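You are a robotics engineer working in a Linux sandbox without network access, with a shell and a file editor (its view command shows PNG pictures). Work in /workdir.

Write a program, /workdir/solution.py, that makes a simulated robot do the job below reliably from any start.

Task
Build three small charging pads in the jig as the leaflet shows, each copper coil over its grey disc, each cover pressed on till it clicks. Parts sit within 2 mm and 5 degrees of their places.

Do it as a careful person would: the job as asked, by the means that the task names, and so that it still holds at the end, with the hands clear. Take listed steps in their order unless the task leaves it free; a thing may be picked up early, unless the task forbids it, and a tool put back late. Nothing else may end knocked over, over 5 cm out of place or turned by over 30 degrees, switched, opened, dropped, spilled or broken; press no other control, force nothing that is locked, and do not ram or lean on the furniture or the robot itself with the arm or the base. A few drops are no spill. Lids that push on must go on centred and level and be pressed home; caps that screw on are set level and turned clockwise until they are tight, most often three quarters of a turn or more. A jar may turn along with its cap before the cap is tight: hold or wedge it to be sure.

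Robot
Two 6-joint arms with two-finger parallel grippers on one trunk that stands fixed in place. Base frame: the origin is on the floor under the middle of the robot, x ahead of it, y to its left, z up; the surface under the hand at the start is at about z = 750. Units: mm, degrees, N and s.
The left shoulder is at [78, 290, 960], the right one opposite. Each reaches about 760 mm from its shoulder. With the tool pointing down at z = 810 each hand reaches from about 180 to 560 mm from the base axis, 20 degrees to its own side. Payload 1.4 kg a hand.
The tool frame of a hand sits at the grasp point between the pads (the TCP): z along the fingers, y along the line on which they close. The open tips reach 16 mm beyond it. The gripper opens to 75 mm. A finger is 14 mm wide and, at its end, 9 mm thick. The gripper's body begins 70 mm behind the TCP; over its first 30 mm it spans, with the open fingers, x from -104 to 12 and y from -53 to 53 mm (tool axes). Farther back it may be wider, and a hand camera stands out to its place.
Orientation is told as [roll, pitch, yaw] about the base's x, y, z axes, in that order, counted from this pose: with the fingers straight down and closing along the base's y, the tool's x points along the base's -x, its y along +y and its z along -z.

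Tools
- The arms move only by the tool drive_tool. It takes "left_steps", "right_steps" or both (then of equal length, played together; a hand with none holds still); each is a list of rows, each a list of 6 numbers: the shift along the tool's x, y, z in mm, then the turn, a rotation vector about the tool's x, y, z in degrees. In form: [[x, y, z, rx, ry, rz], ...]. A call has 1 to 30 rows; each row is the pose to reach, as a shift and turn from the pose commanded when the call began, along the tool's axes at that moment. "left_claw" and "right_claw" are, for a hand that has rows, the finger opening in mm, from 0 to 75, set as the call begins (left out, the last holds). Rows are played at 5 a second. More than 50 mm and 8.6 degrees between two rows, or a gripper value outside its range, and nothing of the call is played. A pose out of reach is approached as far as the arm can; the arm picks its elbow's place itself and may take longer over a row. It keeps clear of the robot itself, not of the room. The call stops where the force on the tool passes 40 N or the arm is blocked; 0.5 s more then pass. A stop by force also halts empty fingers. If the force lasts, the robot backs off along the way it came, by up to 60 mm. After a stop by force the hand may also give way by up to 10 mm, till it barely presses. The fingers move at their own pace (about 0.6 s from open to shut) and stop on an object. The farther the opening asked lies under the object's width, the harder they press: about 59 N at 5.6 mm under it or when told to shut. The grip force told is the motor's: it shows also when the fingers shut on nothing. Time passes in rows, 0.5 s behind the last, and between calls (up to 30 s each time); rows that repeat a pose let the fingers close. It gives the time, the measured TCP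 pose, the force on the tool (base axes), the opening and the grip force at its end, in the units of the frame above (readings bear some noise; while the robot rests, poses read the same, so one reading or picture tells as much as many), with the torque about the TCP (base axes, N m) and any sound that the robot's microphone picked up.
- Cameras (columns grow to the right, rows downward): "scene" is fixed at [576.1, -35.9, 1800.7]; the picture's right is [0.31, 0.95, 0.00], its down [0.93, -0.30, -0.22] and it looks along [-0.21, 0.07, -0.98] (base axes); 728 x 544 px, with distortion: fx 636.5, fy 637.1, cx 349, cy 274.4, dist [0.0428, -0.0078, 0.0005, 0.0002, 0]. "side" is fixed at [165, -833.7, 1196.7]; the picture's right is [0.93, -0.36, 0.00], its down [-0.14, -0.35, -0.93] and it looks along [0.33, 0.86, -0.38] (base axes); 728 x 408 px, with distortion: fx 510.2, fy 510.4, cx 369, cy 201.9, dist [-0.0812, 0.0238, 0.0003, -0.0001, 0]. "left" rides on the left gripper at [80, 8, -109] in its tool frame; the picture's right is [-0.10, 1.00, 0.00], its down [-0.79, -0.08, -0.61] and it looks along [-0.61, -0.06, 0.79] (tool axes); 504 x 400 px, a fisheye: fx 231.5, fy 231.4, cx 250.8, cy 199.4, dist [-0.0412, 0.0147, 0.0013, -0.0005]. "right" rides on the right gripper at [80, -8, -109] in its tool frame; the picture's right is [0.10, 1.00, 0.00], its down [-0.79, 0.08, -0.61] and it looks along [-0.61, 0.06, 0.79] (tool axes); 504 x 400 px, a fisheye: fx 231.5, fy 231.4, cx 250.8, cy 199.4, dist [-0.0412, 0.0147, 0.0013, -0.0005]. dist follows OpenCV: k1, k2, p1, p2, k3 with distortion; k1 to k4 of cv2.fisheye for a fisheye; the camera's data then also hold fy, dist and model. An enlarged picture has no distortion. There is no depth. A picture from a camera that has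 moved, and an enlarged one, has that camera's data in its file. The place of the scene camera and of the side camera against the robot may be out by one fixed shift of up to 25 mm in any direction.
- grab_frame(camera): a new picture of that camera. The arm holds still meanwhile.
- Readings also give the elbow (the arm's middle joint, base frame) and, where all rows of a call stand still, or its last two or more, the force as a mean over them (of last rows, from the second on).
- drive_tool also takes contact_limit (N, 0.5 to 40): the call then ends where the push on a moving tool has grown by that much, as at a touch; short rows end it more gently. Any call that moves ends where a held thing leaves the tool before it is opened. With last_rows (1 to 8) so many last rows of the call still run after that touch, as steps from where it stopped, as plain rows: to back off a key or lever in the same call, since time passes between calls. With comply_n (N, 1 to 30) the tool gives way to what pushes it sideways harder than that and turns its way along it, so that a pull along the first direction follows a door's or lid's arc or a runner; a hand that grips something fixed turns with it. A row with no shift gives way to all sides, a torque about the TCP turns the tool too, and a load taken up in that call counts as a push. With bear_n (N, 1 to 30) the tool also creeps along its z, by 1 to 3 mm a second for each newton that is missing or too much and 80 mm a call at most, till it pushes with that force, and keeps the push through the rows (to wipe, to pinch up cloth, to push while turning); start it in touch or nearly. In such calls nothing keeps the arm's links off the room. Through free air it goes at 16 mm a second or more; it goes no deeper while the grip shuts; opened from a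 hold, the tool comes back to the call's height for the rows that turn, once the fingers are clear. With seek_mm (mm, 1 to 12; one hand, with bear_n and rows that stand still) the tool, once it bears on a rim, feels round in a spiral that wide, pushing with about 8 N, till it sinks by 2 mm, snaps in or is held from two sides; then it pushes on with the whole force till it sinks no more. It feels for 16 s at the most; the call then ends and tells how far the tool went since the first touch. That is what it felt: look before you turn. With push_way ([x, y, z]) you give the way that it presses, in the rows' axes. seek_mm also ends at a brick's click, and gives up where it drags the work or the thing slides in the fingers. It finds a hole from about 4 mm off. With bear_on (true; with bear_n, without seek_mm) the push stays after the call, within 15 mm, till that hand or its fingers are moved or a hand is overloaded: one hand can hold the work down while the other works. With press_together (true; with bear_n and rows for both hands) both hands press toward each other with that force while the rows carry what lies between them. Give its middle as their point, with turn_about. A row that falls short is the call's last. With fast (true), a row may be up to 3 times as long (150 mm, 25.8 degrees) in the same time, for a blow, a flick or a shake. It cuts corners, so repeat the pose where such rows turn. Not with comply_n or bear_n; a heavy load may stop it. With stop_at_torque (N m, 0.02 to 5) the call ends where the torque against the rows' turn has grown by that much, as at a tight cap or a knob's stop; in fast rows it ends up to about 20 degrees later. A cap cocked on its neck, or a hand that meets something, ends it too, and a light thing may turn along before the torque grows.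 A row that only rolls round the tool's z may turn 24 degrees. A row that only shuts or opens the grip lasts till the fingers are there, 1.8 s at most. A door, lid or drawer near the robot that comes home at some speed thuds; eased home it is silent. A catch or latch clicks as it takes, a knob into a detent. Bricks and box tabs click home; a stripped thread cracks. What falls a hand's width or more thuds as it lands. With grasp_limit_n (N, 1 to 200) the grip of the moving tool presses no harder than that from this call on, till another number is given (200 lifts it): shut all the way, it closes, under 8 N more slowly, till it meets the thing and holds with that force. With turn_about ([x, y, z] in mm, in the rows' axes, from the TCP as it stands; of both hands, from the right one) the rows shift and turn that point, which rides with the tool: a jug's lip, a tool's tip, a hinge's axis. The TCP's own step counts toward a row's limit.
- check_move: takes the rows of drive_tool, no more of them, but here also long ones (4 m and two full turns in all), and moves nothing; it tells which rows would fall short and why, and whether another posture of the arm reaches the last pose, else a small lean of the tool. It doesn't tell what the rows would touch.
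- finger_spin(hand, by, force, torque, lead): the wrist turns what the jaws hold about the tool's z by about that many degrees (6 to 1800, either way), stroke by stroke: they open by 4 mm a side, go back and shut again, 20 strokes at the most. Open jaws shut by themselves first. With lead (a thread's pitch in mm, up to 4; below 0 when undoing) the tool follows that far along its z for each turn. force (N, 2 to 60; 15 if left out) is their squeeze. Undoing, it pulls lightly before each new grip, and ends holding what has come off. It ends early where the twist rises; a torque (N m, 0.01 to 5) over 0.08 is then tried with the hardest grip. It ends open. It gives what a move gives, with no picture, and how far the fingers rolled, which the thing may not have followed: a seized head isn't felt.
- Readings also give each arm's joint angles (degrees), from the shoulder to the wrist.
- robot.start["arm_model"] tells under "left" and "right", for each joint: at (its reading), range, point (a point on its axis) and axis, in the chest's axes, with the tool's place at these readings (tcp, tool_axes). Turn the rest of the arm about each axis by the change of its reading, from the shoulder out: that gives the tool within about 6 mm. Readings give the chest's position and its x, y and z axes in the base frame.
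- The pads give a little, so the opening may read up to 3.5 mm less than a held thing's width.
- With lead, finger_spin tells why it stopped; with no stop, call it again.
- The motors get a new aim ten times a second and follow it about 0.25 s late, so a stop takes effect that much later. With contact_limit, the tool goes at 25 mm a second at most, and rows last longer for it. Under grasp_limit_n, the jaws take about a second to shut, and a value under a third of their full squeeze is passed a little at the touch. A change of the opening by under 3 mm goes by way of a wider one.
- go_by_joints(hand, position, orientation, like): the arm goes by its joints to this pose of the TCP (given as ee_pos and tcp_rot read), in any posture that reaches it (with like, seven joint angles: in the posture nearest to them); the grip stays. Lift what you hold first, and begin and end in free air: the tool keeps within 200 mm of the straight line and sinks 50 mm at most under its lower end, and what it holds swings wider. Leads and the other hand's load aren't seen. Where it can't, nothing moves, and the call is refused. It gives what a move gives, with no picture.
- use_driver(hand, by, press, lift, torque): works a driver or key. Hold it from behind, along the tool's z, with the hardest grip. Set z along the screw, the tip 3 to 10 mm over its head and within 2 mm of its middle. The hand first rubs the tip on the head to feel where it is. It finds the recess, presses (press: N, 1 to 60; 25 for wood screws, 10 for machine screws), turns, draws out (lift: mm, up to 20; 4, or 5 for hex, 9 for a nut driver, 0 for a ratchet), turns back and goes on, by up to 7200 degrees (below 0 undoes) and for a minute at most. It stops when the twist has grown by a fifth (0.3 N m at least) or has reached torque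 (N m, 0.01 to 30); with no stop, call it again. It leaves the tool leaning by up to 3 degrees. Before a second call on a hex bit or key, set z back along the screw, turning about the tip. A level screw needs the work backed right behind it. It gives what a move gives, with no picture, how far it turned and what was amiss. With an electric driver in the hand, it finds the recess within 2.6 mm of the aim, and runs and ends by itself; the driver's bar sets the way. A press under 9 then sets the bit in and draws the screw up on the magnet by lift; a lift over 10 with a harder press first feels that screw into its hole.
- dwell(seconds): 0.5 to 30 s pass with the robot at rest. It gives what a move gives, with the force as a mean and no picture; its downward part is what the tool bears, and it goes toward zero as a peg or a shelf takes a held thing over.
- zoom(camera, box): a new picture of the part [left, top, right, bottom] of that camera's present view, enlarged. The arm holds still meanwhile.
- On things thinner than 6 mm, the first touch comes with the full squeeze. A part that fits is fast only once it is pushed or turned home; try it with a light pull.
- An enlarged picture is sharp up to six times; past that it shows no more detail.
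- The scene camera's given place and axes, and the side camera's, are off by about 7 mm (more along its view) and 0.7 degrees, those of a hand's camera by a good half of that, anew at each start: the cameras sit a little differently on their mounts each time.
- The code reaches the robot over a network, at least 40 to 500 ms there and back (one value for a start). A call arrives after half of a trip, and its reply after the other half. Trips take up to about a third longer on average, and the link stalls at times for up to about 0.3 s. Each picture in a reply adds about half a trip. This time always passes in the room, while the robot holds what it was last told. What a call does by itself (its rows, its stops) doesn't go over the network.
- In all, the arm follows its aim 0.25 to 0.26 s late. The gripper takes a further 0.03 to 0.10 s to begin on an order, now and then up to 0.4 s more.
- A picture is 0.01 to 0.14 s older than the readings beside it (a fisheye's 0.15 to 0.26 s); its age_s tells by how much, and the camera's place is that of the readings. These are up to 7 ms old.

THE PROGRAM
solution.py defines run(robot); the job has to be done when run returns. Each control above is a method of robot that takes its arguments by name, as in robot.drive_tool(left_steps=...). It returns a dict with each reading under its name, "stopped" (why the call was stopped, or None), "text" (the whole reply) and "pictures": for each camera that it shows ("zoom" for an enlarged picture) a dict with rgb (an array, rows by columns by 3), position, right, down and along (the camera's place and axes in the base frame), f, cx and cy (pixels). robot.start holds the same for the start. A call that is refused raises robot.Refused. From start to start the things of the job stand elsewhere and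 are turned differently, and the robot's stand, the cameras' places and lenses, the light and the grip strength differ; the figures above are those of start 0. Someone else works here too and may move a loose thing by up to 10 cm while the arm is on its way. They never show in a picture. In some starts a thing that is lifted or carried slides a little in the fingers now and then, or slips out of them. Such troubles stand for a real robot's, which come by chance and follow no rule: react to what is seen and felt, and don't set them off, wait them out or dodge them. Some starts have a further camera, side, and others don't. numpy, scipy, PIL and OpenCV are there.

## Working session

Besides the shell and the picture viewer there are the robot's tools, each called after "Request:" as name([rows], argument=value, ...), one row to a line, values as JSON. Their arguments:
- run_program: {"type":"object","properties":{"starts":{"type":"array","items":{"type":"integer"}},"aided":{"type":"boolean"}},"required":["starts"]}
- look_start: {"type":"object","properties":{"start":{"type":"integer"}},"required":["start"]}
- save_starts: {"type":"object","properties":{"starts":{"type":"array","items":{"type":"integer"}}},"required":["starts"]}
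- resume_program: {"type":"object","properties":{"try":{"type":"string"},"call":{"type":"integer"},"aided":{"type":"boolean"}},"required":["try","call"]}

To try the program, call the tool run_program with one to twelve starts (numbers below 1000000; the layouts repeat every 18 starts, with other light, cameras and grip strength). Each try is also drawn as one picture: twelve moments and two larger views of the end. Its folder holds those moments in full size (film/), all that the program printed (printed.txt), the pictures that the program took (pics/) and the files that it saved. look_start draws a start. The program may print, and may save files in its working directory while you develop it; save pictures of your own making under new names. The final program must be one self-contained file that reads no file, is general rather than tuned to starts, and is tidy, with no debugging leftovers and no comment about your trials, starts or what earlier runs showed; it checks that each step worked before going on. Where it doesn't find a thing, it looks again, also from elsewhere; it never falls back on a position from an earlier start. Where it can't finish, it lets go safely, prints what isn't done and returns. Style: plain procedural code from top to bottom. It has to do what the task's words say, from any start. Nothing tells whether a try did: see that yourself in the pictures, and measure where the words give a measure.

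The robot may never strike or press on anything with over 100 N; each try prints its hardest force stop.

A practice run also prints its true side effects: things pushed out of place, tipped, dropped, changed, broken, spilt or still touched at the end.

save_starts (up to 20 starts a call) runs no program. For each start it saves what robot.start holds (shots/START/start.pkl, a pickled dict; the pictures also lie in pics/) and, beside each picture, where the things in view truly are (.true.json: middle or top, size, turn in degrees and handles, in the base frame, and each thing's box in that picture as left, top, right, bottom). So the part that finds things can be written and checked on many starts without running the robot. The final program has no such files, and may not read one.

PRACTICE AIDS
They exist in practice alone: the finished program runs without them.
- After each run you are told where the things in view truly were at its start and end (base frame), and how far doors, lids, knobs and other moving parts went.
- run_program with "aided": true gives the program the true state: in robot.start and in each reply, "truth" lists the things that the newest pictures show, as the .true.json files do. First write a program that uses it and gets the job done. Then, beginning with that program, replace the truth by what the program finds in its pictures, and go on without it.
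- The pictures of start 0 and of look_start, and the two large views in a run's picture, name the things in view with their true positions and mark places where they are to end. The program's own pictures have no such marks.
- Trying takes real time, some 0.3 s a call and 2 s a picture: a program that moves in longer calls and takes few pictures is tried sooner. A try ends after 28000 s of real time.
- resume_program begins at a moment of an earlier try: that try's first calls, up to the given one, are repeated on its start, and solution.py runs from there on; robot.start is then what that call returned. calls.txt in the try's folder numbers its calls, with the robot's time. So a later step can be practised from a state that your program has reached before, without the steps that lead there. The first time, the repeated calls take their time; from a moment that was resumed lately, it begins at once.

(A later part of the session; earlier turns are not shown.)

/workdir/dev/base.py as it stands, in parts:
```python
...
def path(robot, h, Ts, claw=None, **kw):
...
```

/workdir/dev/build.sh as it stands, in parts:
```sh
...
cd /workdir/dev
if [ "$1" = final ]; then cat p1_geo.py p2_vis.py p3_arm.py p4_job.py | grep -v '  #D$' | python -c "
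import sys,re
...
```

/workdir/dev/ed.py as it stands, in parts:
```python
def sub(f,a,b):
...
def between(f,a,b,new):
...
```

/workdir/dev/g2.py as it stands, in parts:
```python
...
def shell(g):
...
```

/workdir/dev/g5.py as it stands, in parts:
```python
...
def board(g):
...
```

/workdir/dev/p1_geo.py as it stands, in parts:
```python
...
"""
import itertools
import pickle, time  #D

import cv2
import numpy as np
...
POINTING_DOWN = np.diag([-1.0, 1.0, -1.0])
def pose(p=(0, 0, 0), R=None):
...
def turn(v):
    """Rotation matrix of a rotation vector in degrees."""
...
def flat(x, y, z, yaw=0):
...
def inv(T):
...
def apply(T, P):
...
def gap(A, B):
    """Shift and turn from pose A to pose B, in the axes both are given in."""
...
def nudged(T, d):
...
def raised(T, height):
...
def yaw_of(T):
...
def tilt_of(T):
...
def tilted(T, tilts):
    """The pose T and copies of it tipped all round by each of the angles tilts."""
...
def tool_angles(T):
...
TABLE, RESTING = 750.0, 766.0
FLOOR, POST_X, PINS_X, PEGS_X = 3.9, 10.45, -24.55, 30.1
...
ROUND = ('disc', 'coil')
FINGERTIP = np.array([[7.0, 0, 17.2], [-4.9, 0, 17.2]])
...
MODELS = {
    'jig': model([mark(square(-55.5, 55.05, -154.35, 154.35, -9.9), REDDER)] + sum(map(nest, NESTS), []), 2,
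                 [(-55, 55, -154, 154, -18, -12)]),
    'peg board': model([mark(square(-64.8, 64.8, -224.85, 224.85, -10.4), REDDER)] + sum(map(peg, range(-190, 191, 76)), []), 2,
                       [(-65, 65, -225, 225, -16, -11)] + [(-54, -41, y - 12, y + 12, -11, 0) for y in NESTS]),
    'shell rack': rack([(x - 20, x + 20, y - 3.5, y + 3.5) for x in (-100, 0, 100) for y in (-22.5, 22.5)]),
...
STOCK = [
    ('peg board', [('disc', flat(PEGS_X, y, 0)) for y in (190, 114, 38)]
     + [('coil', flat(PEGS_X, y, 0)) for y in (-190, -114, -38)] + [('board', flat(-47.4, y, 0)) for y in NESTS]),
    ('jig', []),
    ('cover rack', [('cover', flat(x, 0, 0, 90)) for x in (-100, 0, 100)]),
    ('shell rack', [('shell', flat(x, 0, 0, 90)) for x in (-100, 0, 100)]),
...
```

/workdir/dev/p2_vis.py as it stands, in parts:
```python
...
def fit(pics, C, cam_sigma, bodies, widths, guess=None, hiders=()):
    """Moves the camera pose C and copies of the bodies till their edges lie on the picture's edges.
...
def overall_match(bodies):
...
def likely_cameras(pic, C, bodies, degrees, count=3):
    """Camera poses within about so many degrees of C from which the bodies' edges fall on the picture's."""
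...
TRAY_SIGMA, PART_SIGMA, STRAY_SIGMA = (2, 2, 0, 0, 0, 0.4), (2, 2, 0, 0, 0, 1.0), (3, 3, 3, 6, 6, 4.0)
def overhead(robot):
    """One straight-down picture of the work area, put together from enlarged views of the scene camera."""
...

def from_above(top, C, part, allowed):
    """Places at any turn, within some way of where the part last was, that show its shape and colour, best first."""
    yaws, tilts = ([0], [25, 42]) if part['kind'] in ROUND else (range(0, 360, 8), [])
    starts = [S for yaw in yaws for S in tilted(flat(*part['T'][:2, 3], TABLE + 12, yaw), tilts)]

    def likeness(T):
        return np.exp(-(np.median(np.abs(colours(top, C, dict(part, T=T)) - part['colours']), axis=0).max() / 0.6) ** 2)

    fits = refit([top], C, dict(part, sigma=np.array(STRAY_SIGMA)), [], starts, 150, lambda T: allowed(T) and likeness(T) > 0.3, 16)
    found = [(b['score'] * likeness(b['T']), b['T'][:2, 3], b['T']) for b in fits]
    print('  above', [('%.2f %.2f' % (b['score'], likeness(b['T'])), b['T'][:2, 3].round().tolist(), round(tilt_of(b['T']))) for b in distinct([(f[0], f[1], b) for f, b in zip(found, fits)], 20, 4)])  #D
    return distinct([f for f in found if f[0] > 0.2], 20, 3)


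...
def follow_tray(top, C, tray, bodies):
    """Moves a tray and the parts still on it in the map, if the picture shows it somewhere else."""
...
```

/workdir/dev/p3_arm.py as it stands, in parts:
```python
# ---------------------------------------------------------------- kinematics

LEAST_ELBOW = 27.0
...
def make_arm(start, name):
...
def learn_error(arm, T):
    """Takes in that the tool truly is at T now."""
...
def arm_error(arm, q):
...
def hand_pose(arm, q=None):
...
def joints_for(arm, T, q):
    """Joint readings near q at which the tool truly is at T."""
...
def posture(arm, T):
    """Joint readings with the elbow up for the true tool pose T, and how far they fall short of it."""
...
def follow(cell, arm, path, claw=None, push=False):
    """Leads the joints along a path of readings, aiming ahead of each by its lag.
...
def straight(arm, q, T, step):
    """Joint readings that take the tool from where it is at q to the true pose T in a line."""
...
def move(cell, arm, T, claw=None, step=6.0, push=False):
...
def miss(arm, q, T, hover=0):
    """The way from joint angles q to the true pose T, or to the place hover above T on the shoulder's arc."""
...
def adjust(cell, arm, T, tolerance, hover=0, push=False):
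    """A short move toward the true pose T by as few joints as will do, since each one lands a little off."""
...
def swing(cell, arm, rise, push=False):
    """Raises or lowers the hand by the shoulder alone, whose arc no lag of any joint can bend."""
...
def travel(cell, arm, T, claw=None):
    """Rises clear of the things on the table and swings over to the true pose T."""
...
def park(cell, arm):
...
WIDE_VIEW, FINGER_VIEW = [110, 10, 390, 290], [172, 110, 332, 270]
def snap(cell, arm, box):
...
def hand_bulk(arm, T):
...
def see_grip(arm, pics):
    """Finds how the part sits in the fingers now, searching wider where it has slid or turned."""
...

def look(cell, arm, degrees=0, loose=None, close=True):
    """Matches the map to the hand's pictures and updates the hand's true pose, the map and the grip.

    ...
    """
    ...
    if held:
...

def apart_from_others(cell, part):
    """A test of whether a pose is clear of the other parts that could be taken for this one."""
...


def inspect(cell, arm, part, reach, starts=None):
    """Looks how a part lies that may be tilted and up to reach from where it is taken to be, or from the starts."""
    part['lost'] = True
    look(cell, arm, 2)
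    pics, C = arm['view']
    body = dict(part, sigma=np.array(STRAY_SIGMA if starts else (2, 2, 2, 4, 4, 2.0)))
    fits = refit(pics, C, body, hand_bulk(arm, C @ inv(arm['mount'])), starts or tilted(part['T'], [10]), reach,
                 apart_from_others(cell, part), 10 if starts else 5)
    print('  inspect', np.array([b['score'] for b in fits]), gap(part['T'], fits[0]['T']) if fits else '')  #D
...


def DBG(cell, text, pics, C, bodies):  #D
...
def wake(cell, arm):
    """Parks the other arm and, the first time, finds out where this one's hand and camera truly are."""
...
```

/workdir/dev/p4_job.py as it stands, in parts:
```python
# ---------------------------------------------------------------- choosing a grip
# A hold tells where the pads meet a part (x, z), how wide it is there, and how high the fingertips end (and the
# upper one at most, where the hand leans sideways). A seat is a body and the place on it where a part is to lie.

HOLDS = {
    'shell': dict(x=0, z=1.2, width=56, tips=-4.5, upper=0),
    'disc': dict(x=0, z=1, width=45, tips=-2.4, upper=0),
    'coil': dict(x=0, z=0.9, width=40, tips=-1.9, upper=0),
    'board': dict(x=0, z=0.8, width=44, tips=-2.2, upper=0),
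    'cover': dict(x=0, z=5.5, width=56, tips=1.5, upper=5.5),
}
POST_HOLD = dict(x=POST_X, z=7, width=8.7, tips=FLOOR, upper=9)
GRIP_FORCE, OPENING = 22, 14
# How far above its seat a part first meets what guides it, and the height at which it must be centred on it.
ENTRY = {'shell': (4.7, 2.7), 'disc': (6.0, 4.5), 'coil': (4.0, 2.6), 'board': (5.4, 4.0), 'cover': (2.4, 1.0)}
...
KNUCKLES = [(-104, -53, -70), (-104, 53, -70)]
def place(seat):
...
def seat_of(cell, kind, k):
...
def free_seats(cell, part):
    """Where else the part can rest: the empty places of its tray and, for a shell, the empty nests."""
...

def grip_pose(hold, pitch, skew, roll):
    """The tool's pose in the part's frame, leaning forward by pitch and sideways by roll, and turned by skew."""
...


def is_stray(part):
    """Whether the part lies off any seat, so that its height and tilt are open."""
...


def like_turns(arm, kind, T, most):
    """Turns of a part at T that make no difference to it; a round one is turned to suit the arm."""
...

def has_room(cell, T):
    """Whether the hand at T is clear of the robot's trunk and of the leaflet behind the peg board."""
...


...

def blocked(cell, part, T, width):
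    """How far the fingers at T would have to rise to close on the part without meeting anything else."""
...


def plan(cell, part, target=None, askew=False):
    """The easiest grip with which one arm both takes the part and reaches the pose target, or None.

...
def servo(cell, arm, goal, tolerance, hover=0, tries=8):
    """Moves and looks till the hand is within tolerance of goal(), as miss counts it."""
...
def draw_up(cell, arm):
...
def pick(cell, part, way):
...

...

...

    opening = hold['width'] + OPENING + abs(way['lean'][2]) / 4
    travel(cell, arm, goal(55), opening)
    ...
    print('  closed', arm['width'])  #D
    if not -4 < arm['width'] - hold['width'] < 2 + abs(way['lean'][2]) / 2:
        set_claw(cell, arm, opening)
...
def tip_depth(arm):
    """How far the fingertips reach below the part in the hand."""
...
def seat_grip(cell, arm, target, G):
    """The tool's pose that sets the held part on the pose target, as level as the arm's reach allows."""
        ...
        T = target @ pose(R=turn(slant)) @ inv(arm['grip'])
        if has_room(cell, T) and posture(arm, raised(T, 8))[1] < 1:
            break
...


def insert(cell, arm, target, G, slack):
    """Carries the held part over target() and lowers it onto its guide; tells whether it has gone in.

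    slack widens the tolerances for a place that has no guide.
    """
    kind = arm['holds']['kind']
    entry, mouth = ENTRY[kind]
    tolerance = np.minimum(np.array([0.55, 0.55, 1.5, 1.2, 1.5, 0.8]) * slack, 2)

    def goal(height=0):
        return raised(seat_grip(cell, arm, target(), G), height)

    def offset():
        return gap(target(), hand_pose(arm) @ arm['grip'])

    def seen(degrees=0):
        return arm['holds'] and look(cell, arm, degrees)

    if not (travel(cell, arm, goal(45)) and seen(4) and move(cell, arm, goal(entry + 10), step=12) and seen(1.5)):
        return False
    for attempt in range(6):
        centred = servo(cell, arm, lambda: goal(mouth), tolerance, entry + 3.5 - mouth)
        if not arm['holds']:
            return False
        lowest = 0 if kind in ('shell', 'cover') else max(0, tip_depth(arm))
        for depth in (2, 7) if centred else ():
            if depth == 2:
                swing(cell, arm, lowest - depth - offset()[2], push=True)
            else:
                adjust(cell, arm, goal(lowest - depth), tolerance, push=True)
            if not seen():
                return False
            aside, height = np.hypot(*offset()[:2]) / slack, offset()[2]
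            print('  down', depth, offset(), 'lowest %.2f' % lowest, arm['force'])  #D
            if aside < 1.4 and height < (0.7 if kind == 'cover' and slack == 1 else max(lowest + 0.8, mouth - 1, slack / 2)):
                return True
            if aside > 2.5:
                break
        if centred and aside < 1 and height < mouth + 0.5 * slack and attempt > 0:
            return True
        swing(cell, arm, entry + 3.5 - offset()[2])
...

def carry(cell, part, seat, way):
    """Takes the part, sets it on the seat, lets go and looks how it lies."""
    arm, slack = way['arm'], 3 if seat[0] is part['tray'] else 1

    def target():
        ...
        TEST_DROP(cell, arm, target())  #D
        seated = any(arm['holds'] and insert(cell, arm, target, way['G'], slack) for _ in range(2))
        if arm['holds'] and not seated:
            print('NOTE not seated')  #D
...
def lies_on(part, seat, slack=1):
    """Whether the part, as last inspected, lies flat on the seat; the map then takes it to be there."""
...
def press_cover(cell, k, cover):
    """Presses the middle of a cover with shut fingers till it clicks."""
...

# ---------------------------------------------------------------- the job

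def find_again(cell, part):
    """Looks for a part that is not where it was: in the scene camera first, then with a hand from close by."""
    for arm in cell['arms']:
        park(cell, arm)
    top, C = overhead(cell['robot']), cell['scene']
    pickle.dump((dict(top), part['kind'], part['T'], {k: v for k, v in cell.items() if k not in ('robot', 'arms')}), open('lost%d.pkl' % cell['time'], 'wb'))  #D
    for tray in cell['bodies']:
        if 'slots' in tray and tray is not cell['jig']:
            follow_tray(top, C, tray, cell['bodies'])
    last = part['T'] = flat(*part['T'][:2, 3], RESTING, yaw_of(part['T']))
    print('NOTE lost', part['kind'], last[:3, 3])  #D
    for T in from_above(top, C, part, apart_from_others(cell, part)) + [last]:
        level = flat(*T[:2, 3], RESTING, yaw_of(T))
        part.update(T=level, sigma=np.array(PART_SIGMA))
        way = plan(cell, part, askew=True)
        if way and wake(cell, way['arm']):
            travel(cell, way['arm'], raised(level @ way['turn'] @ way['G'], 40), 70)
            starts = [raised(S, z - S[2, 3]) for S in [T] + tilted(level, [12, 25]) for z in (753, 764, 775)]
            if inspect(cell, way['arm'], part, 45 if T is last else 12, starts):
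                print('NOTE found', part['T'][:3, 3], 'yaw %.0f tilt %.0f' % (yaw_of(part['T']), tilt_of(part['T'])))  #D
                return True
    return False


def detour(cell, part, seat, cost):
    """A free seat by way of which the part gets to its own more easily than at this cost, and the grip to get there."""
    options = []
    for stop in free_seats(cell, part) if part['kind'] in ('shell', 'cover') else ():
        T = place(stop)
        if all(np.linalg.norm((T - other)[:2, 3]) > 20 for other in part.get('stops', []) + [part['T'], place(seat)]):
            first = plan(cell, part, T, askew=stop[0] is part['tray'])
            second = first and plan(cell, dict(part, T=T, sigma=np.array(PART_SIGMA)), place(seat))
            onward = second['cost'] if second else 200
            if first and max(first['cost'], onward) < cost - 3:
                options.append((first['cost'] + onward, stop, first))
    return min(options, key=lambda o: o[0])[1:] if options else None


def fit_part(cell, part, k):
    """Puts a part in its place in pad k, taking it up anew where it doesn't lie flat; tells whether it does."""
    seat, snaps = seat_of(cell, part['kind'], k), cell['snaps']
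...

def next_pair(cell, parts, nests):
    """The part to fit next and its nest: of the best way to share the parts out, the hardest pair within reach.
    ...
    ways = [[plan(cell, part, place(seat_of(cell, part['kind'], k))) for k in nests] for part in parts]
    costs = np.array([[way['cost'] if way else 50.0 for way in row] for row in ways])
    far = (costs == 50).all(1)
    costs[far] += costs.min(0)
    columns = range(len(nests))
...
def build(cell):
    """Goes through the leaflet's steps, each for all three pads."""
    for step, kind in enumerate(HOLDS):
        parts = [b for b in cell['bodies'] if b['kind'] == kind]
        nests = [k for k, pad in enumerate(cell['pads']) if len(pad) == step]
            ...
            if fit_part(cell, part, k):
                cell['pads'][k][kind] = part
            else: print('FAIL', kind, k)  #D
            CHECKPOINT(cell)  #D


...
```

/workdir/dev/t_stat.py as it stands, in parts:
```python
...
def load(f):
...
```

```bash
cd /workdir/dev
python - <<'E'
from ed import *
sub('p1_geo.py',"import itertools\nimport pickle, time  #D\n","import itertools\nimport time\nimport pickle  #D\n")
between('p3_arm.py',"def look(cell","def apart_from_others",'''def locate(arm, pics, world, degrees):
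    """The camera's pose and the bodies of world as they best match the pictures, and whether these agree."""
    def scene_from(C):
        T, held = C @ inv(arm['mount']), arm['holds']
        riding = hand_bulk(arm, T) + ([dict(model=held['model'], T=T @ arm['grip'], sigma=np.zeros(6))] if held else [])
        return world + [dict(b, held=True) for b in riding]

    expected, fits = hand_pose(arm) @ arm['mount'], []
    for reach in (degrees, 2 * degrees + 3):
        cameras = likely_cameras(pics[0], expected, scene_from(expected), reach) if reach else []
        spread = np.repeat([3 + 1.5 * reach, 0.8 + 0.3 * reach], 3)
        for C in cameras + [expected] * (not fits):
            fits.append(fit(pics[:1], C, spread, scene_from(C), (8, 5, 3, 1.5, 1) if reach else (6, 3, 1.5, 1)))
        C, bodies = max(fits, key=lambda f: overall_match(f[1]))
        wide = overall_match(bodies)
        if wide > 0.5:
            break
    if len(pics) > 1:
        C, bodies = fit(pics, C, spread, scene_from(C), (5, 3, 2, 1.5, 1), bodies)
    arm['wide'] = wide  #D
    return C, bodies, overall_match(bodies) > wide - 0.09


def look(cell, arm, degrees=0, loose=None, close=True, veil=None):
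    """Matches the map to the hand's pictures and updates the hand's true pose, the map and the grip.

    degrees is how far the view may be from the expected one; loose is a body and how far it may have moved;
    veil is a body that only hides others. A stretched arm sways after a move, so it is given time to calm down.
    """
    hand = hand_pose(arm)
    things = [b for b in cell['bodies'] if not b.get('lost') and b is not arm['holds']
              and np.linalg.norm(b['T'][:2, 3] - hand[:2, 3]) < (400 if 'slots' in b else 230)]
    world = [dict(b, sigma=np.array(loose[1]) if loose and b is loose[0] else b['sigma']) for b in things]
    if veil:
        world.append(dict(model=dict(veil['model'], W=0 * veil['model']['W']), T=veil['T'], sigma=np.zeros(6)))
    for pause in (0.5 * (arm['q'][2] < 60), 1):
        time.sleep(pause)
        pics = [snap(cell, arm, box) for box in [WIDE_VIEW] + [FINGER_VIEW] * bool(close or arm['holds'])]
        if arm['holds']:
            see_grip(arm, pics)
        C, bodies, agree = locate(arm, pics, world, degrees)
        if agree:
            break
        print('  NOTE swaying %.2f %.2f elbow %.0f' % (arm['wide'], overall_match(bodies), arm['q'][2]))  #D
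    T = C @ inv(arm['mount'])
    good = overall_match(bodies) > 0.3 and (len(arm['sights']) < 3 or np.linalg.norm(gap(hand, T)[:3]) < 25)
    print('  look %d %s %.2f' % (cell.get('n', 0), arm['name'][0], overall_match(bodies)), '%.2f' % arm['wide'], 'off', gap(hand, T), ' '.join('%s:%.2f/%d' % (b.get('kind', 'held')[:2], b['match'], b['seen']) for b in bodies if b['seen'] > 15))  #D
    DBG(cell, '%.2f' % overall_match(bodies), pics, C, bodies)  #D
    arm['view'] = pics, C if good else hand @ arm['mount']
    if not good:
        return False
    learn_error(arm, T)
    for thing, b in zip(things, bodies):
        thing['seen'], thing['match'] = b['seen'], b['match']
        if b['match'] > 0.3:
            least = (0.3, 0.3, 0.3, 0.3, 0.3, 0.05 if 'slots' in thing else 0.3)
            thing['T'], thing['sigma'] = b['T'], np.where(thing['sigma'] > 0, np.maximum(b['left'], least), 0)
            if 'nest' in thing:
                thing['T'] = nudged(thing['nest'], np.clip(gap(thing['nest'], b['T']), -1.2, 1.2))
    return True


''')
sub('p3_arm.py',"""    look(cell, arm, 2)
    pics, C = arm['view']""","""    look(cell, arm, 2, veil=None if starts else part)
    pics, C = arm['view']""")

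sub('p4_job.py',"""POST_HOLD = dict(x=POST_X, z=7, width=8.7, tips=FLOOR, upper=9)
""","""POST_HOLD = dict(x=POST_X, z=7, width=8.7, tips=FLOOR)
HIGH_HOLD = dict(x=0, z=7, width=56, tips=4)
TOP_TOUCH = dict(x=0, z=9.8, width=48, tips=9.8)
""")
sub('p4_job.py',", upper=0)",")")
sub('p4_job.py',", upper=5.5)",")")
sub('p4_job.py',"""how high the fingertips end (and the
# upper one at most, where the hand leans sideways). A seat is a body and the place on it where a part is to lie.""","""how high the fingertips end.
# A seat is a body and the place on it where a part is to lie.""")
between('p4_job.py',"def grip_pose","def is_stray",'''def grip_pose(hold, pitch, skew):
    """The tool's pose in the part's frame, leaning forward by pitch and turned by skew."""
    R = turn((0, 0, skew)) @ turn((0, -pitch, 0)) @ POINTING_DOWN
    pad = np.array([1 + np.clip(pitch / 4, -3, 3), 0, 0])
    pad[2] = (hold['z'] + ((FINGERTIP - pad) @ R[2]).min() - hold['tips']) / R[2, 2]
    return pose(np.array([hold['x'], 0, hold['z']]) - R @ pad, R)


''')
between('p4_job.py',"def has_room","def blocked",'''def has_room(cell, arm, T):
    """Whether the hand at T is clear of the robot's trunk and of the leaflet behind the peg board."""
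    back = apply(nudged(T, -arm_error(arm, arm['q'])), (60, 0, -150))
    x, y, z = apply(inv(cell['peg board']['T']) @ T, KNUCKLES).T
    return T[2, 2] < -0.79 and (back[0] > 195 or abs(back[1]) > 280) and ((x < 84 + 0.58 * z) | (np.abs(y) > 235)).all()


def strain(cell, arm, T):
    """A cost for the tool pose T that grows as the elbow straightens, since the arm then lands less exactly."""
    if np.linalg.norm(apply(T, (-45, 0, -240))[:2] - arm['points'][0, :2]) > 580 or not has_room(cell, arm, T):
        return np.inf
    q, short = posture(arm, raised(T, 12))
    return (max(0, 60 - q[2]) / 6.5) ** 3 if short < 0.5 and q[2] > LEAST_ELBOW + 4 else np.inf


''')
between('p4_job.py',"def plan(","# ------",'''def plan(cell, part, target=None, rough=False):
    """The easiest grip with which one arm both takes the part and reaches the pose target, or None.

    rough allows a shell to be taken by its post, which reaches farther but only does for carrying.
    """
    kind, stray = part['kind'], is_stray(part)
    holds = [(HOLDS[kind], 0, 0)] + [(HIGH_HOLD, 0, 2)] * (stray and kind == 'cover')
    if rough and kind == 'shell':
        holds += [(POST_HOLD, skew, 15) for skew in (90, -90) + (0, 180) * stray]
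    options = []
    for (hold, skew, extra), pitch, arm in itertools.product(holds, range(-10 * stray, 36, 5), cell['arms']):
        G, turns = grip_pose(hold, pitch, skew), like_turns(arm, kind, part['T'], [35])
        if stray and kind in ROUND:
            turns = [flat(0, 0, 0, yaw - yaw_of(part['T'])) for yaw in range(-105, 106, 15)]
        for S in turns:
            T = part['T'] @ S @ G
            cost = abs(pitch) + extra + np.linalg.norm(T[:2, 3] - arm['points'][0, :2]) / 100
            if stray and has_room(cell, arm, T):
                rise = blocked(cell, part, raised(T, max(0.3, -hold['tips'])), hold['width'])
                cost += 12 * max(0, rise - 0.7) + 0.5 * tilt_of(T @ pose(R=POINTING_DOWN)) + abs(tool_angles(T)[2]) / 30
            options.append(dict(cost=cost, arm=arm, hold=hold, G=G, turn=S, seat_turn=np.eye(4)))
            options[-1]['lean'] = (pitch, skew, hold['tips'])  #D
    best = dict(cost=np.inf)
    for way in sorted(options, key=lambda o: o['cost']):
        arm = way['arm']
        if way['cost'] < best['cost']:
            way['strain'] = strain(cell, arm, part['T'] @ way['turn'] @ way['G'])
            way['cost'] += way['strain']
        if way['cost'] < best['cost'] and target is not None:
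            ends = [(strain(cell, arm, target @ S @ way['G']) + k, S) for k, S in enumerate(like_turns(arm, kind, target, [0, 30]))]
            extra, way['seat_turn'] = min(ends, key=lambda end: end[0])
            way['cost'] += extra
        best = min(best, way, key=lambda o: o['cost'])
    return best if best['cost'] < np.inf else None


''')
sub('p4_job.py',"hold['width'] + OPENING + abs(way['lean'][2]) / 4","hold['width'] + OPENING")
sub('p4_job.py',"< 2 + abs(way['lean'][2]) / 2:","< 2:")
sub('p4_job.py',"""        part['lost'] = True
        return False
    feel =""","""        part['lost'] = True
        return False
    if strain(cell, arm, goal()) > way['strain'] + 25:
        print('NOTE farther than planned')  #D
        return False
    feel =""")
sub('p4_job.py',"if has_room(cell, T) and posture","if has_room(cell, arm, T) and posture")
between('p4_job.py',"def insert(","def carry(",'''def insert(cell, arm, target, G, slack):
    """Carries the held part over target() and lowers it onto its guide; tells whether it has gone in.

    slack widens the tolerances for a place that has no guide. A cover that has clicked goes in like its shell.
    """
    kind, snaps = 'shell' if arm['holds'].get('clicked') else arm['holds']['kind'], cell['snaps']
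    entry, mouth = ENTRY[kind]
    tolerance = np.minimum(np.array([0.55, 0.55, 1.5, 1.2, 1.5, 0.8]) * slack, 2)

    def goal(height=0):
        return raised(seat_grip(cell, arm, target(), G), height)

    def offset():
        return gap(target(), hand_pose(arm) @ arm['grip'])

    def seen(degrees=0):
        return arm['holds'] and look(cell, arm, degrees)

    if not (travel(cell, arm, goal(45)) and seen(4) and move(cell, arm, goal(entry + 10), step=12) and seen(1.5)):
        return False
    for attempt in range(5):
        centred = servo(cell, arm, lambda: goal(mouth), tolerance, entry + 3.5 - mouth)
        if not arm['holds']:
            return False
        lowest = 0 if kind in ('shell', 'cover') else max(0, tip_depth(arm))
        for depth in (2, 7) if centred else ():
            if depth == 2:
                swing(cell, arm, lowest - depth - offset()[2], push=True)
            else:
                adjust(cell, arm, goal(lowest - depth), tolerance, push=True)
            if cell['snaps'] > snaps or not seen():
                return cell['snaps'] > snaps
            aside, height = np.hypot(*offset()[:2]) / slack, offset()[2]
            print('  down', depth, offset(), 'lowest %.2f' % lowest, arm['force'])  #D
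            home = 1 + depth / 7 if kind == 'cover' and depth > 2 else max(lowest + 0.8, mouth - 1, slack / 2)
            if cell['snaps'] > snaps or aside < 1.4 and height < home:
                return True
            if aside > 2.5:
                break
        if centred and aside < 1 and height < mouth + 0.5 * slack and attempt > 0:
            return True
        swing(cell, arm, entry + 3.5 - offset()[2])
        if cell['snaps'] > snaps and arm['holds']:
            return swing(cell, arm, -2 - offset()[2], push=True)
        if not seen():
            return False
    return False


''')
sub('p4_job.py',"home = 1 + depth / 7 if","home = 2 if")
sub('p4_job.py',"""        seated = any(arm['holds'] and insert(cell, arm, target, way['G'], slack) for _ in range(2))
        if arm['holds'] and not seated:""","""        seated = any(cell['snaps'] > snaps or arm['holds'] and insert(cell, arm, target, way['G'], slack) for _ in range(2))
        if arm['holds'] and not seated:""")
sub('p4_job.py',"arm, slack = way['arm'], 3 if seat[0] is part['tray'] else 1","arm, slack, snaps = way['arm'], 3 if seat[0] is part['tray'] else 1, cell['snaps']")
sub('p4_job.py',"""# ---------------------------------------------------------------- the job
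""",'''def draw_near(cell, cover):
    """Slides a far cover toward the robot by fingertips on its top, till it tips over its rail and faces the hand."""
    arm = cell['arms'][int(cover['T'][1, 3] < 0)]
    if (cover['T'][:2, 3] - arm['points'][0, :2]) @ cover['T'][:2, 1] < 0:
        cover['T'] = cover['T'] @ flat(0, 0, 0, 180)
    touches = {pitch: flat(0, 11, 0) @ grip_pose(TOP_TOUCH, pitch, 90) for pitch in range(0, 36, 5)}
    cost, pitch = min((pitch + 3 * strain(cell, arm, cover['T'] @ G), pitch) for pitch, G in touches.items())
    print('== slide', cover['T'][:3, 3], pitch, cost, cell['time'])  #D

    def goal(height=0, pull=0):
        return raised(cover['T'] @ flat(0, -pull, 0) @ touches[pitch], height)

    if not (cost < np.inf and wake(cell, arm) and travel(cell, arm, goal(45), TOP_TOUCH['width'])):
        return
    if (look(cell, arm, 4, (cover, (3, 3, 0, 0, 0, 3)), close=False) and cover['match'] > 0.28
            and move(cell, arm, goal(14), step=12) and look(cell, arm, 1.5) and servo(cell, arm, goal, (2, 2, 4, 2, 3, 3), 7)):
        swing(cell, arm, miss(arm, arm['q'], goal())[2] - 9, push=True)
        print('  force', arm['force'])  #D
        before = hand_pose(arm)
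        follow(cell, arm, straight(arm, joints_for(arm, goal(-9), arm['q']), goal(-9, 25), 2.5), push=True)
        print('  force', arm['force'], gap(before, hand_pose(arm)))  #D
        cover['T'] = nudged(cover['T'], gap(before, hand_pose(arm)) * (1, 1, 0, 0, 0, 0))
        swing(cell, arm, 12)
    draw_up(cell, arm)
    inspect(cell, arm, cover, 20, [cover['T'] @ pose((0, 0, -a / 6), turn((a, 0, 0))) for a in (0, 12, 17, 22)])
    print('  slid', cover['T'][:3, 3], yaw_of(cover['T']), tilt_of(cover['T']))  #D


# ---------------------------------------------------------------- the job
''')
between('p4_job.py',"def find_again","def next_pair",'''def find_again(cell, part):
    """Looks for a part that is not where it was: in the scene camera first, then with a hand from close by."""
    last, tried = flat(*part['T'][:2, 3], RESTING, yaw_of(part['T'])), []
    for reach in (150, 200, 300, 300):
        for arm in cell['arms']:
            park(cell, arm)
        top, C, free = overhead(cell['robot']), cell['scene'], apart_from_others(cell, part)
        pickle.dump((dict(top), part['kind'], last, {k: v for k, v in cell.items() if k not in ('robot', 'arms')}), open('lost%d.pkl' % cell['time'], 'wb'))  #D
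        for tray in cell['bodies']:
            if 'slots' in tray and tray is not cell['jig']:
                follow_tray(top, C, tray, cell['bodies'])
        print('NOTE lost', part['kind'], last[:3, 3])  #D
        places = from_above(top, C, dict(part, T=last), free, reach) + [last]
        T = min(places, key=lambda S: sum(np.linalg.norm((S - other)[:2, 3]) < 8 for other in tried))
        tried.append(T)
        level = flat(*T[:2, 3], RESTING, yaw_of(T))
        part.update(T=level, sigma=np.array(PART_SIGMA))
        way = plan(cell, part, rough=True)
        if way and wake(cell, way['arm']):
            travel(cell, way['arm'], raised(level @ way['turn'] @ way['G'], 40), 70)
            starts = [raised(S, z - S[2, 3]) for S in [T] + tilted(level, [12, 25]) for z in (753, 764, 775)]
            if inspect(cell, way['arm'], part, 45 if T is last else 12, starts):
                print('NOTE found', part['T'][:3, 3], 'yaw %.0f tilt %.0f' % (yaw_of(part['T']), tilt_of(part['T'])))  #D
                return True
    return False


def detour(cell, part, seat, cost):
    """A free seat by way of which the part gets to its own more easily than at this cost, and the grip to get there."""
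    options = []
    for stop in free_seats(cell, part) if part['kind'] in ('shell', 'cover') else ():
        T = place(stop)
        if all(np.linalg.norm((T - other)[:2, 3]) > 20 for other in part.get('stops', []) + [part['T'], place(seat)]):
            first = plan(cell, part, T, rough=stop[0] is part['tray'])
            second = first and plan(cell, dict(part, T=T, sigma=np.array(PART_SIGMA)), place(seat))
            onward = second['cost'] if second else 200
            if first and max(first['cost'], onward) < cost - 8:
                options.append((first['cost'] + onward, stop, first))
    return min(options, key=lambda o: o[0])[1:] if options else None


def lies_far(cell, part):
    """Whether the part is a cover that lies too far out for a sure grip."""
    return part['kind'] == 'cover' and (plan(cell, part) or dict(strain=np.inf))['strain'] > 28


def fit_part(cell, part, k):
    """Puts a part in its place in pad k, taking it up anew where it doesn't lie flat; tells whether it does."""
    seat, snaps, cover = seat_of(cell, part['kind'], k), cell['snaps'], part['kind'] == 'cover'
    for _ in range(12):
        if cell['time'] > cell['cap']: return False  #D
        if part.get('lost') and not find_again(cell, part):
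            return False
        d = gap(place(seat), part['T'])
        if cover and cell['snaps'] == snaps and np.hypot(d[0], d[1]) < 2 + max(0, -d[2]) and d[2] < 3.5:
            press_cover(cell, k, part)
            if part['lost']:
                continue
        part['clicked'] = cell['snaps'] > snaps
        if (not cover or part['clicked'] or gap(place(seat), part['T'])[2] < 0.4) and lies_on(part, seat, 1 + 0.3 * part['clicked']):
            return True
        if is_stray(part):
            any(lies_on(part, other, 3 if other[0] is part['tray'] else 1) for other in free_seats(cell, part))
        if lies_far(cell, part):
            draw_near(cell, part)
            continue
        way = plan(cell, part, place(seat))
        other = detour(cell, part, seat, way['cost'] if way else 999) if not way or way['cost'] > 33 else None
        if other:
            carry(cell, part, *other)
            part['stops'] = part.get('stops', []) + [part['T']]
        elif way:
            carry(cell, part, seat, way)
        else:
            return False
    return False


''')
sub('p4_job.py',"""    costs = np.array([[way['cost'] if way else 50.0 for way in row] for row in ways])
    far = (costs == 50).all(1)
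""","""    costs = np.array([[min(way['cost'], 70) if way else 80.0 for way in row] for row in ways], float)
    far = costs.min(1) > 33
""")
sub('p4_job.py',"""                cell['pads'][k][kind] = part
""","""                cell['pads'][k][kind] = part
                if kind == 'shell':
                    part['nest'] = place(seat_of(cell, kind, k))
""")
sub('p4_job.py',"""    for step, kind in enumerate(HOLDS):
""","""    for arm in cell['arms'][::-1]:
        wake(cell, arm)
    for step, kind in enumerate(HOLDS):
""")
sub('p2_vis.py',"def from_above(top, C, part, allowed):","def from_above(top, C, part, allowed, reach):")
sub('p2_vis.py',"within some way of where","within reach of where")
sub('p2_vis.py',"[], starts, 150, lambda","[], starts, reach, lambda")
E
./build.sh
cat > t_plan.py <<'E'
import sys,json,glob
sys.path.insert(0,'/workdir')
from solution import *
print=say
def world(k):
    S=pickle.load(open(f'/workdir/shots/{k}/start.pkl','rb'))
    tr=json.load(open(f'/workdir/shots/{k}/pics/000_scene.true.json'))['things']
    bodies=[]
    for t in tr:
        kind={'bottom shell':'shell','circuit board':'board','copper coil':'coil','ferrite disc':'disc','top cover':'cover'}.get(t['name'])
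        if kind:
            T=flat(*t['centre'][:2],766,t['yaw']+90)
            if kind=='shell': T=T@flat(6,0,0)
            bodies.append(dict(kind=kind,T=T,model=MODELS[kind],sigma=np.array(PART_SIGMA),stocked=True))
    mid=lambda kind: np.mean([b['T'][:3,3] for b in bodies if b['kind']==kind],0)
    m=mid('board'); jx=round((m[0]-108+6)/50)*50+6; jy=round((m[1]+10)/50)*50-10
    tr={'jig':flat(jx,jy,766),'peg board':flat(*m+[47.4,0,0])}
    for kind in('shell','cover'): tr[kind+' rack']=flat(*mid(kind),yaw_of([b for b in bodies if b['kind']==kind][0]['T'])-90)
    trays={kind:dict(kind=kind,T=tr[kind],model=MODELS[kind],slots=st,sigma=np.zeros(6)) for kind,st in STOCK}
    for b in bodies: b['tray']=trays.get(b['kind']+' rack',trays['peg board'])
    return dict(trays,arms=[make_arm(S,n) for n in('left','right')],bodies=bodies+list(trays.values()),pads=[{},{},{}])
def tell(cell,part,T,w):
    e=lambda A:posture(w['arm'],raised(A,12))[0][2]
    return '%s%d%s(%.0f,%.0f)'%(w['arm']['name'][0],w['lean'][0],'p'*(w['hold'] is POST_HOLD),e(part['T']@w['turn']@w['G']),e(T@w['seat_turn']@w['G']))
if __name__=='__main__':
  for k in map(int,sys.argv[1:]):
    cell=world(k); t=time.time(); s=''
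    for a in cell['arms']: a['q']=a['zero']
    for kind in HOLDS:
        parts=[b for b in cell['bodies'] if b['kind']==kind]; nests=[0,1,2]; s+=' | '+kind[:2]
        while nests:
            i,n=next_pair(cell,parts,nests); part=parts.pop(i); nests.remove(n); seat=seat_of(cell,kind,n); s+=' %d:'%n
            for _ in range(5):
                if lies_far(cell,part):
                    s+='SLIDE>'; T=part['T'] if part['T'][0,1]>0 else part['T']@flat(0,0,0,180)
                    part.update(T=T@pose((0,-25,-2.7),turn((17,0,0))),sigma=np.ones(6)); continue
                way=plan(cell,part,place(seat))
                other=detour(cell,part,seat,way['cost'] if way else 999) if not way or way['cost']>33 else None
                if other: s+=tell(cell,part,place(other[0]),other[1])+'>'; part.update(T=place(other[0]),sigma=np.array(PART_SIGMA)); part['stops']=part.get('stops',[])+[part['T']]
                elif way: s+=tell(cell,part,place(seat),way); break
                else: s+='NONE'; break
            part.update(T=place(seat),stocked=False); cell['pads'][n][kind]=part
    print(k,s,'%.0fs'%(time.time()-t))
E
OMP_NUM_THREADS=1 python t_plan.py 0 1 2 3 4 5 7 8 > /tmp/a.txt & OMP_NUM_THREADS=1 python t_plan.py 9 10 11 13 14 15 16 17 > /tmp/b.txt; wait; cat /tmp/a.txt /tmp/b.txt | sed -E 's/\(([6-9][0-9]|1[0-9][0-9]),/(,/g; s/,([6-9][0-9]|1[0-9][0-9])\)/)/g; s/\(\)//g'
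```

```text
1641 solution.py
0  | sh 2:l15(51,57) 1:l0 0:l0 | di 2:l20(53) 1:l15 0:l5(49) | co 0:r20 1:r10(51) 2:r5(51) | bo 1:r5(51) 0:l0 2:r0 | co 0:r5(,50) 2:r0(49) 1:r0 3s
1  | sh 2:l25(,56) 1:l0(,54) 0:l20p(59)>l0 | di 2:l25(58) 0:l20(55) 1:l30(54) | co 0:r25(58) 2:r20(56) 1:r30(52) | bo 1:l20(52) 2:r10(56) 0:l10(57) | co 0:r20(,56) 1:r0 2:SLIDE>r0 8s
2  | sh 2:l25(,56) 1:l0(,54) 0:l20p(50)>l0 | di 2:l25 0:l20 1:l30(59) | co 0:r25 2:r20 1:r30(56) | bo 1:l20(55) 2:r10 0:l5(50) | co 0:r20(,56) 1:r0 2:SLIDE>r0 7s
3  | sh 2:l10(,52) 0:l0 1:l20p>l0 | di 1:l25 0:l20(58) 2:l30(58) | co 0:r30 1:r35(57) 2:r30 | bo 0:l20(57) 2:r15(59) 1:l10 | co 0:r35(,56) 1:r5(52,51) 2:SLIDE>r0(54) 8s
4  | sh 1:l0 2:l0(,52) 0:l0 | di 2:l15 1:l10 0:l5 | co 0:r15 1:r10 2:r10 | bo 1:l0(53) 2:r0 0:l0 | co 2:r0 1:r0 0:r0 2s
5  | sh 2:l0(,56)>r0 0:l0(56) 1:l0(,56) | di 2:r25(55) 1:l20(59) 0:l15 | co 0:r20 1:r10(51) 2:r10 | bo 1:r5(55) 0:l5(58) 2:r0 | co 1:r0 0:r0 2:SLIDE>r0 5s
7  | sh 2:l25(,56) 1:l0(,54) 0:l25p(54)>l0 | di 2:l25(53) 0:l20(53) 1:l35 | co 0:r25(57) 2:r20(53) 1:r30(55) | bo 1:r20(53) 0:l10(51) 2:r10(57) | co 0:r20(,56) 2:r0(45) 1:r0 6s
8  | sh 2:l15(49) 1:l0 0:l0 | di 1:l25(58) 0:l20(53) 2:l30(57) | co 0:r30 1:r35(56) 2:r30 | bo 0:l20(58) 2:r15(58) 1:l10(59) | co 0:r35(,56) 2:r0(45) 1:r5(,51) 6s
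9  | sh 2:l0(,56)>r0 0:l0(54) 1:l0(,56) | di 2:r20(49) 1:l20(59) 0:l10(50) | co 0:r15(56) 1:r10(57) 2:r5(52) | bo 0:l5(57) 1:r0(52) 2:r0 | co 2:r0 1:r0 0:r0 4s
10  | sh 2:l15(,56) 0:l0 1:l20p(51)>l0 | di 2:l20(51) 1:l15(56) 0:l10(55) | co 0:r20(52) 1:r15(58) 2:r10(59) | bo 1:l10(52) 0:l0(59) 2:r0 | co 0:r5(,50) 2:r0 1:r0 5s
11  | sh 2:l5(48) 1:l0 0:l0 | di 2:l15(57) 1:l10(55) 0:l10 | co 1:r25(56) 0:l20(54) 2:r20 | bo 2:r15(59) 1:l0(56) 0:l0 | co 0:l30(56) 1:r5(,50) 2:r0 5s
13  | sh 2:l0>r5(52) 1:l10(,52) 0:l30p(56)>l0 | di 2:l30(,52) 0:l30(55) 1:r35 | co 0:r25(52) 1:r20(52) 2:r20(59) | bo 0:l15(49) 1:r15(56) 2:r5(55) | co 0:r5(,51) 1:r0 2:SLIDE>r0 7s
14  | sh 1:l0(56) 0:l0 2:l0(,56) | di 1:l15(53) 2:l10(57) 0:l5(56) | co 0:l25(58) 1:r15(51) 2:r10(54) | bo 1:l5(58) 2:r0(54) 0:l0 | co 0:r25(,56) 1:r0 2:SLIDE>r0 5s
15  | sh 2:l0(,56)>r0 0:l0 1:l0(,56) | di 2:r20(53) 1:l20(57) 0:l15 | co 0:r15(59) 1:r10 2:r5(55) | bo 0:l5(55) 1:r0(56) 2:r0 | co 2:r0 1:r0 0:r0 3s
16  | sh 2:l0>r5(52) 1:l10(,52) 0:l25p(56)>l0 | di 2:l30(,52) 0:l30(51) 1:r35 | co 0:r25(51) 1:r20(50) 2:r20(57) | bo 0:l20(57) 1:r15(56) 2:r5(54) | co 2:r0(43) 0:r5(,51) 1:r0 7s
17  | sh 2:l0(,56)>r0 0:l0(43) 1:l0(,56) | di 2:r25 1:l20(55) 0:l15(59) | co 0:r15(52) 1:r10(54) 2:r10 | bo 0:l5(53) 1:r5(59) 2:r0 | co 2:r0(47) 1:r0 0:r0 5s
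```

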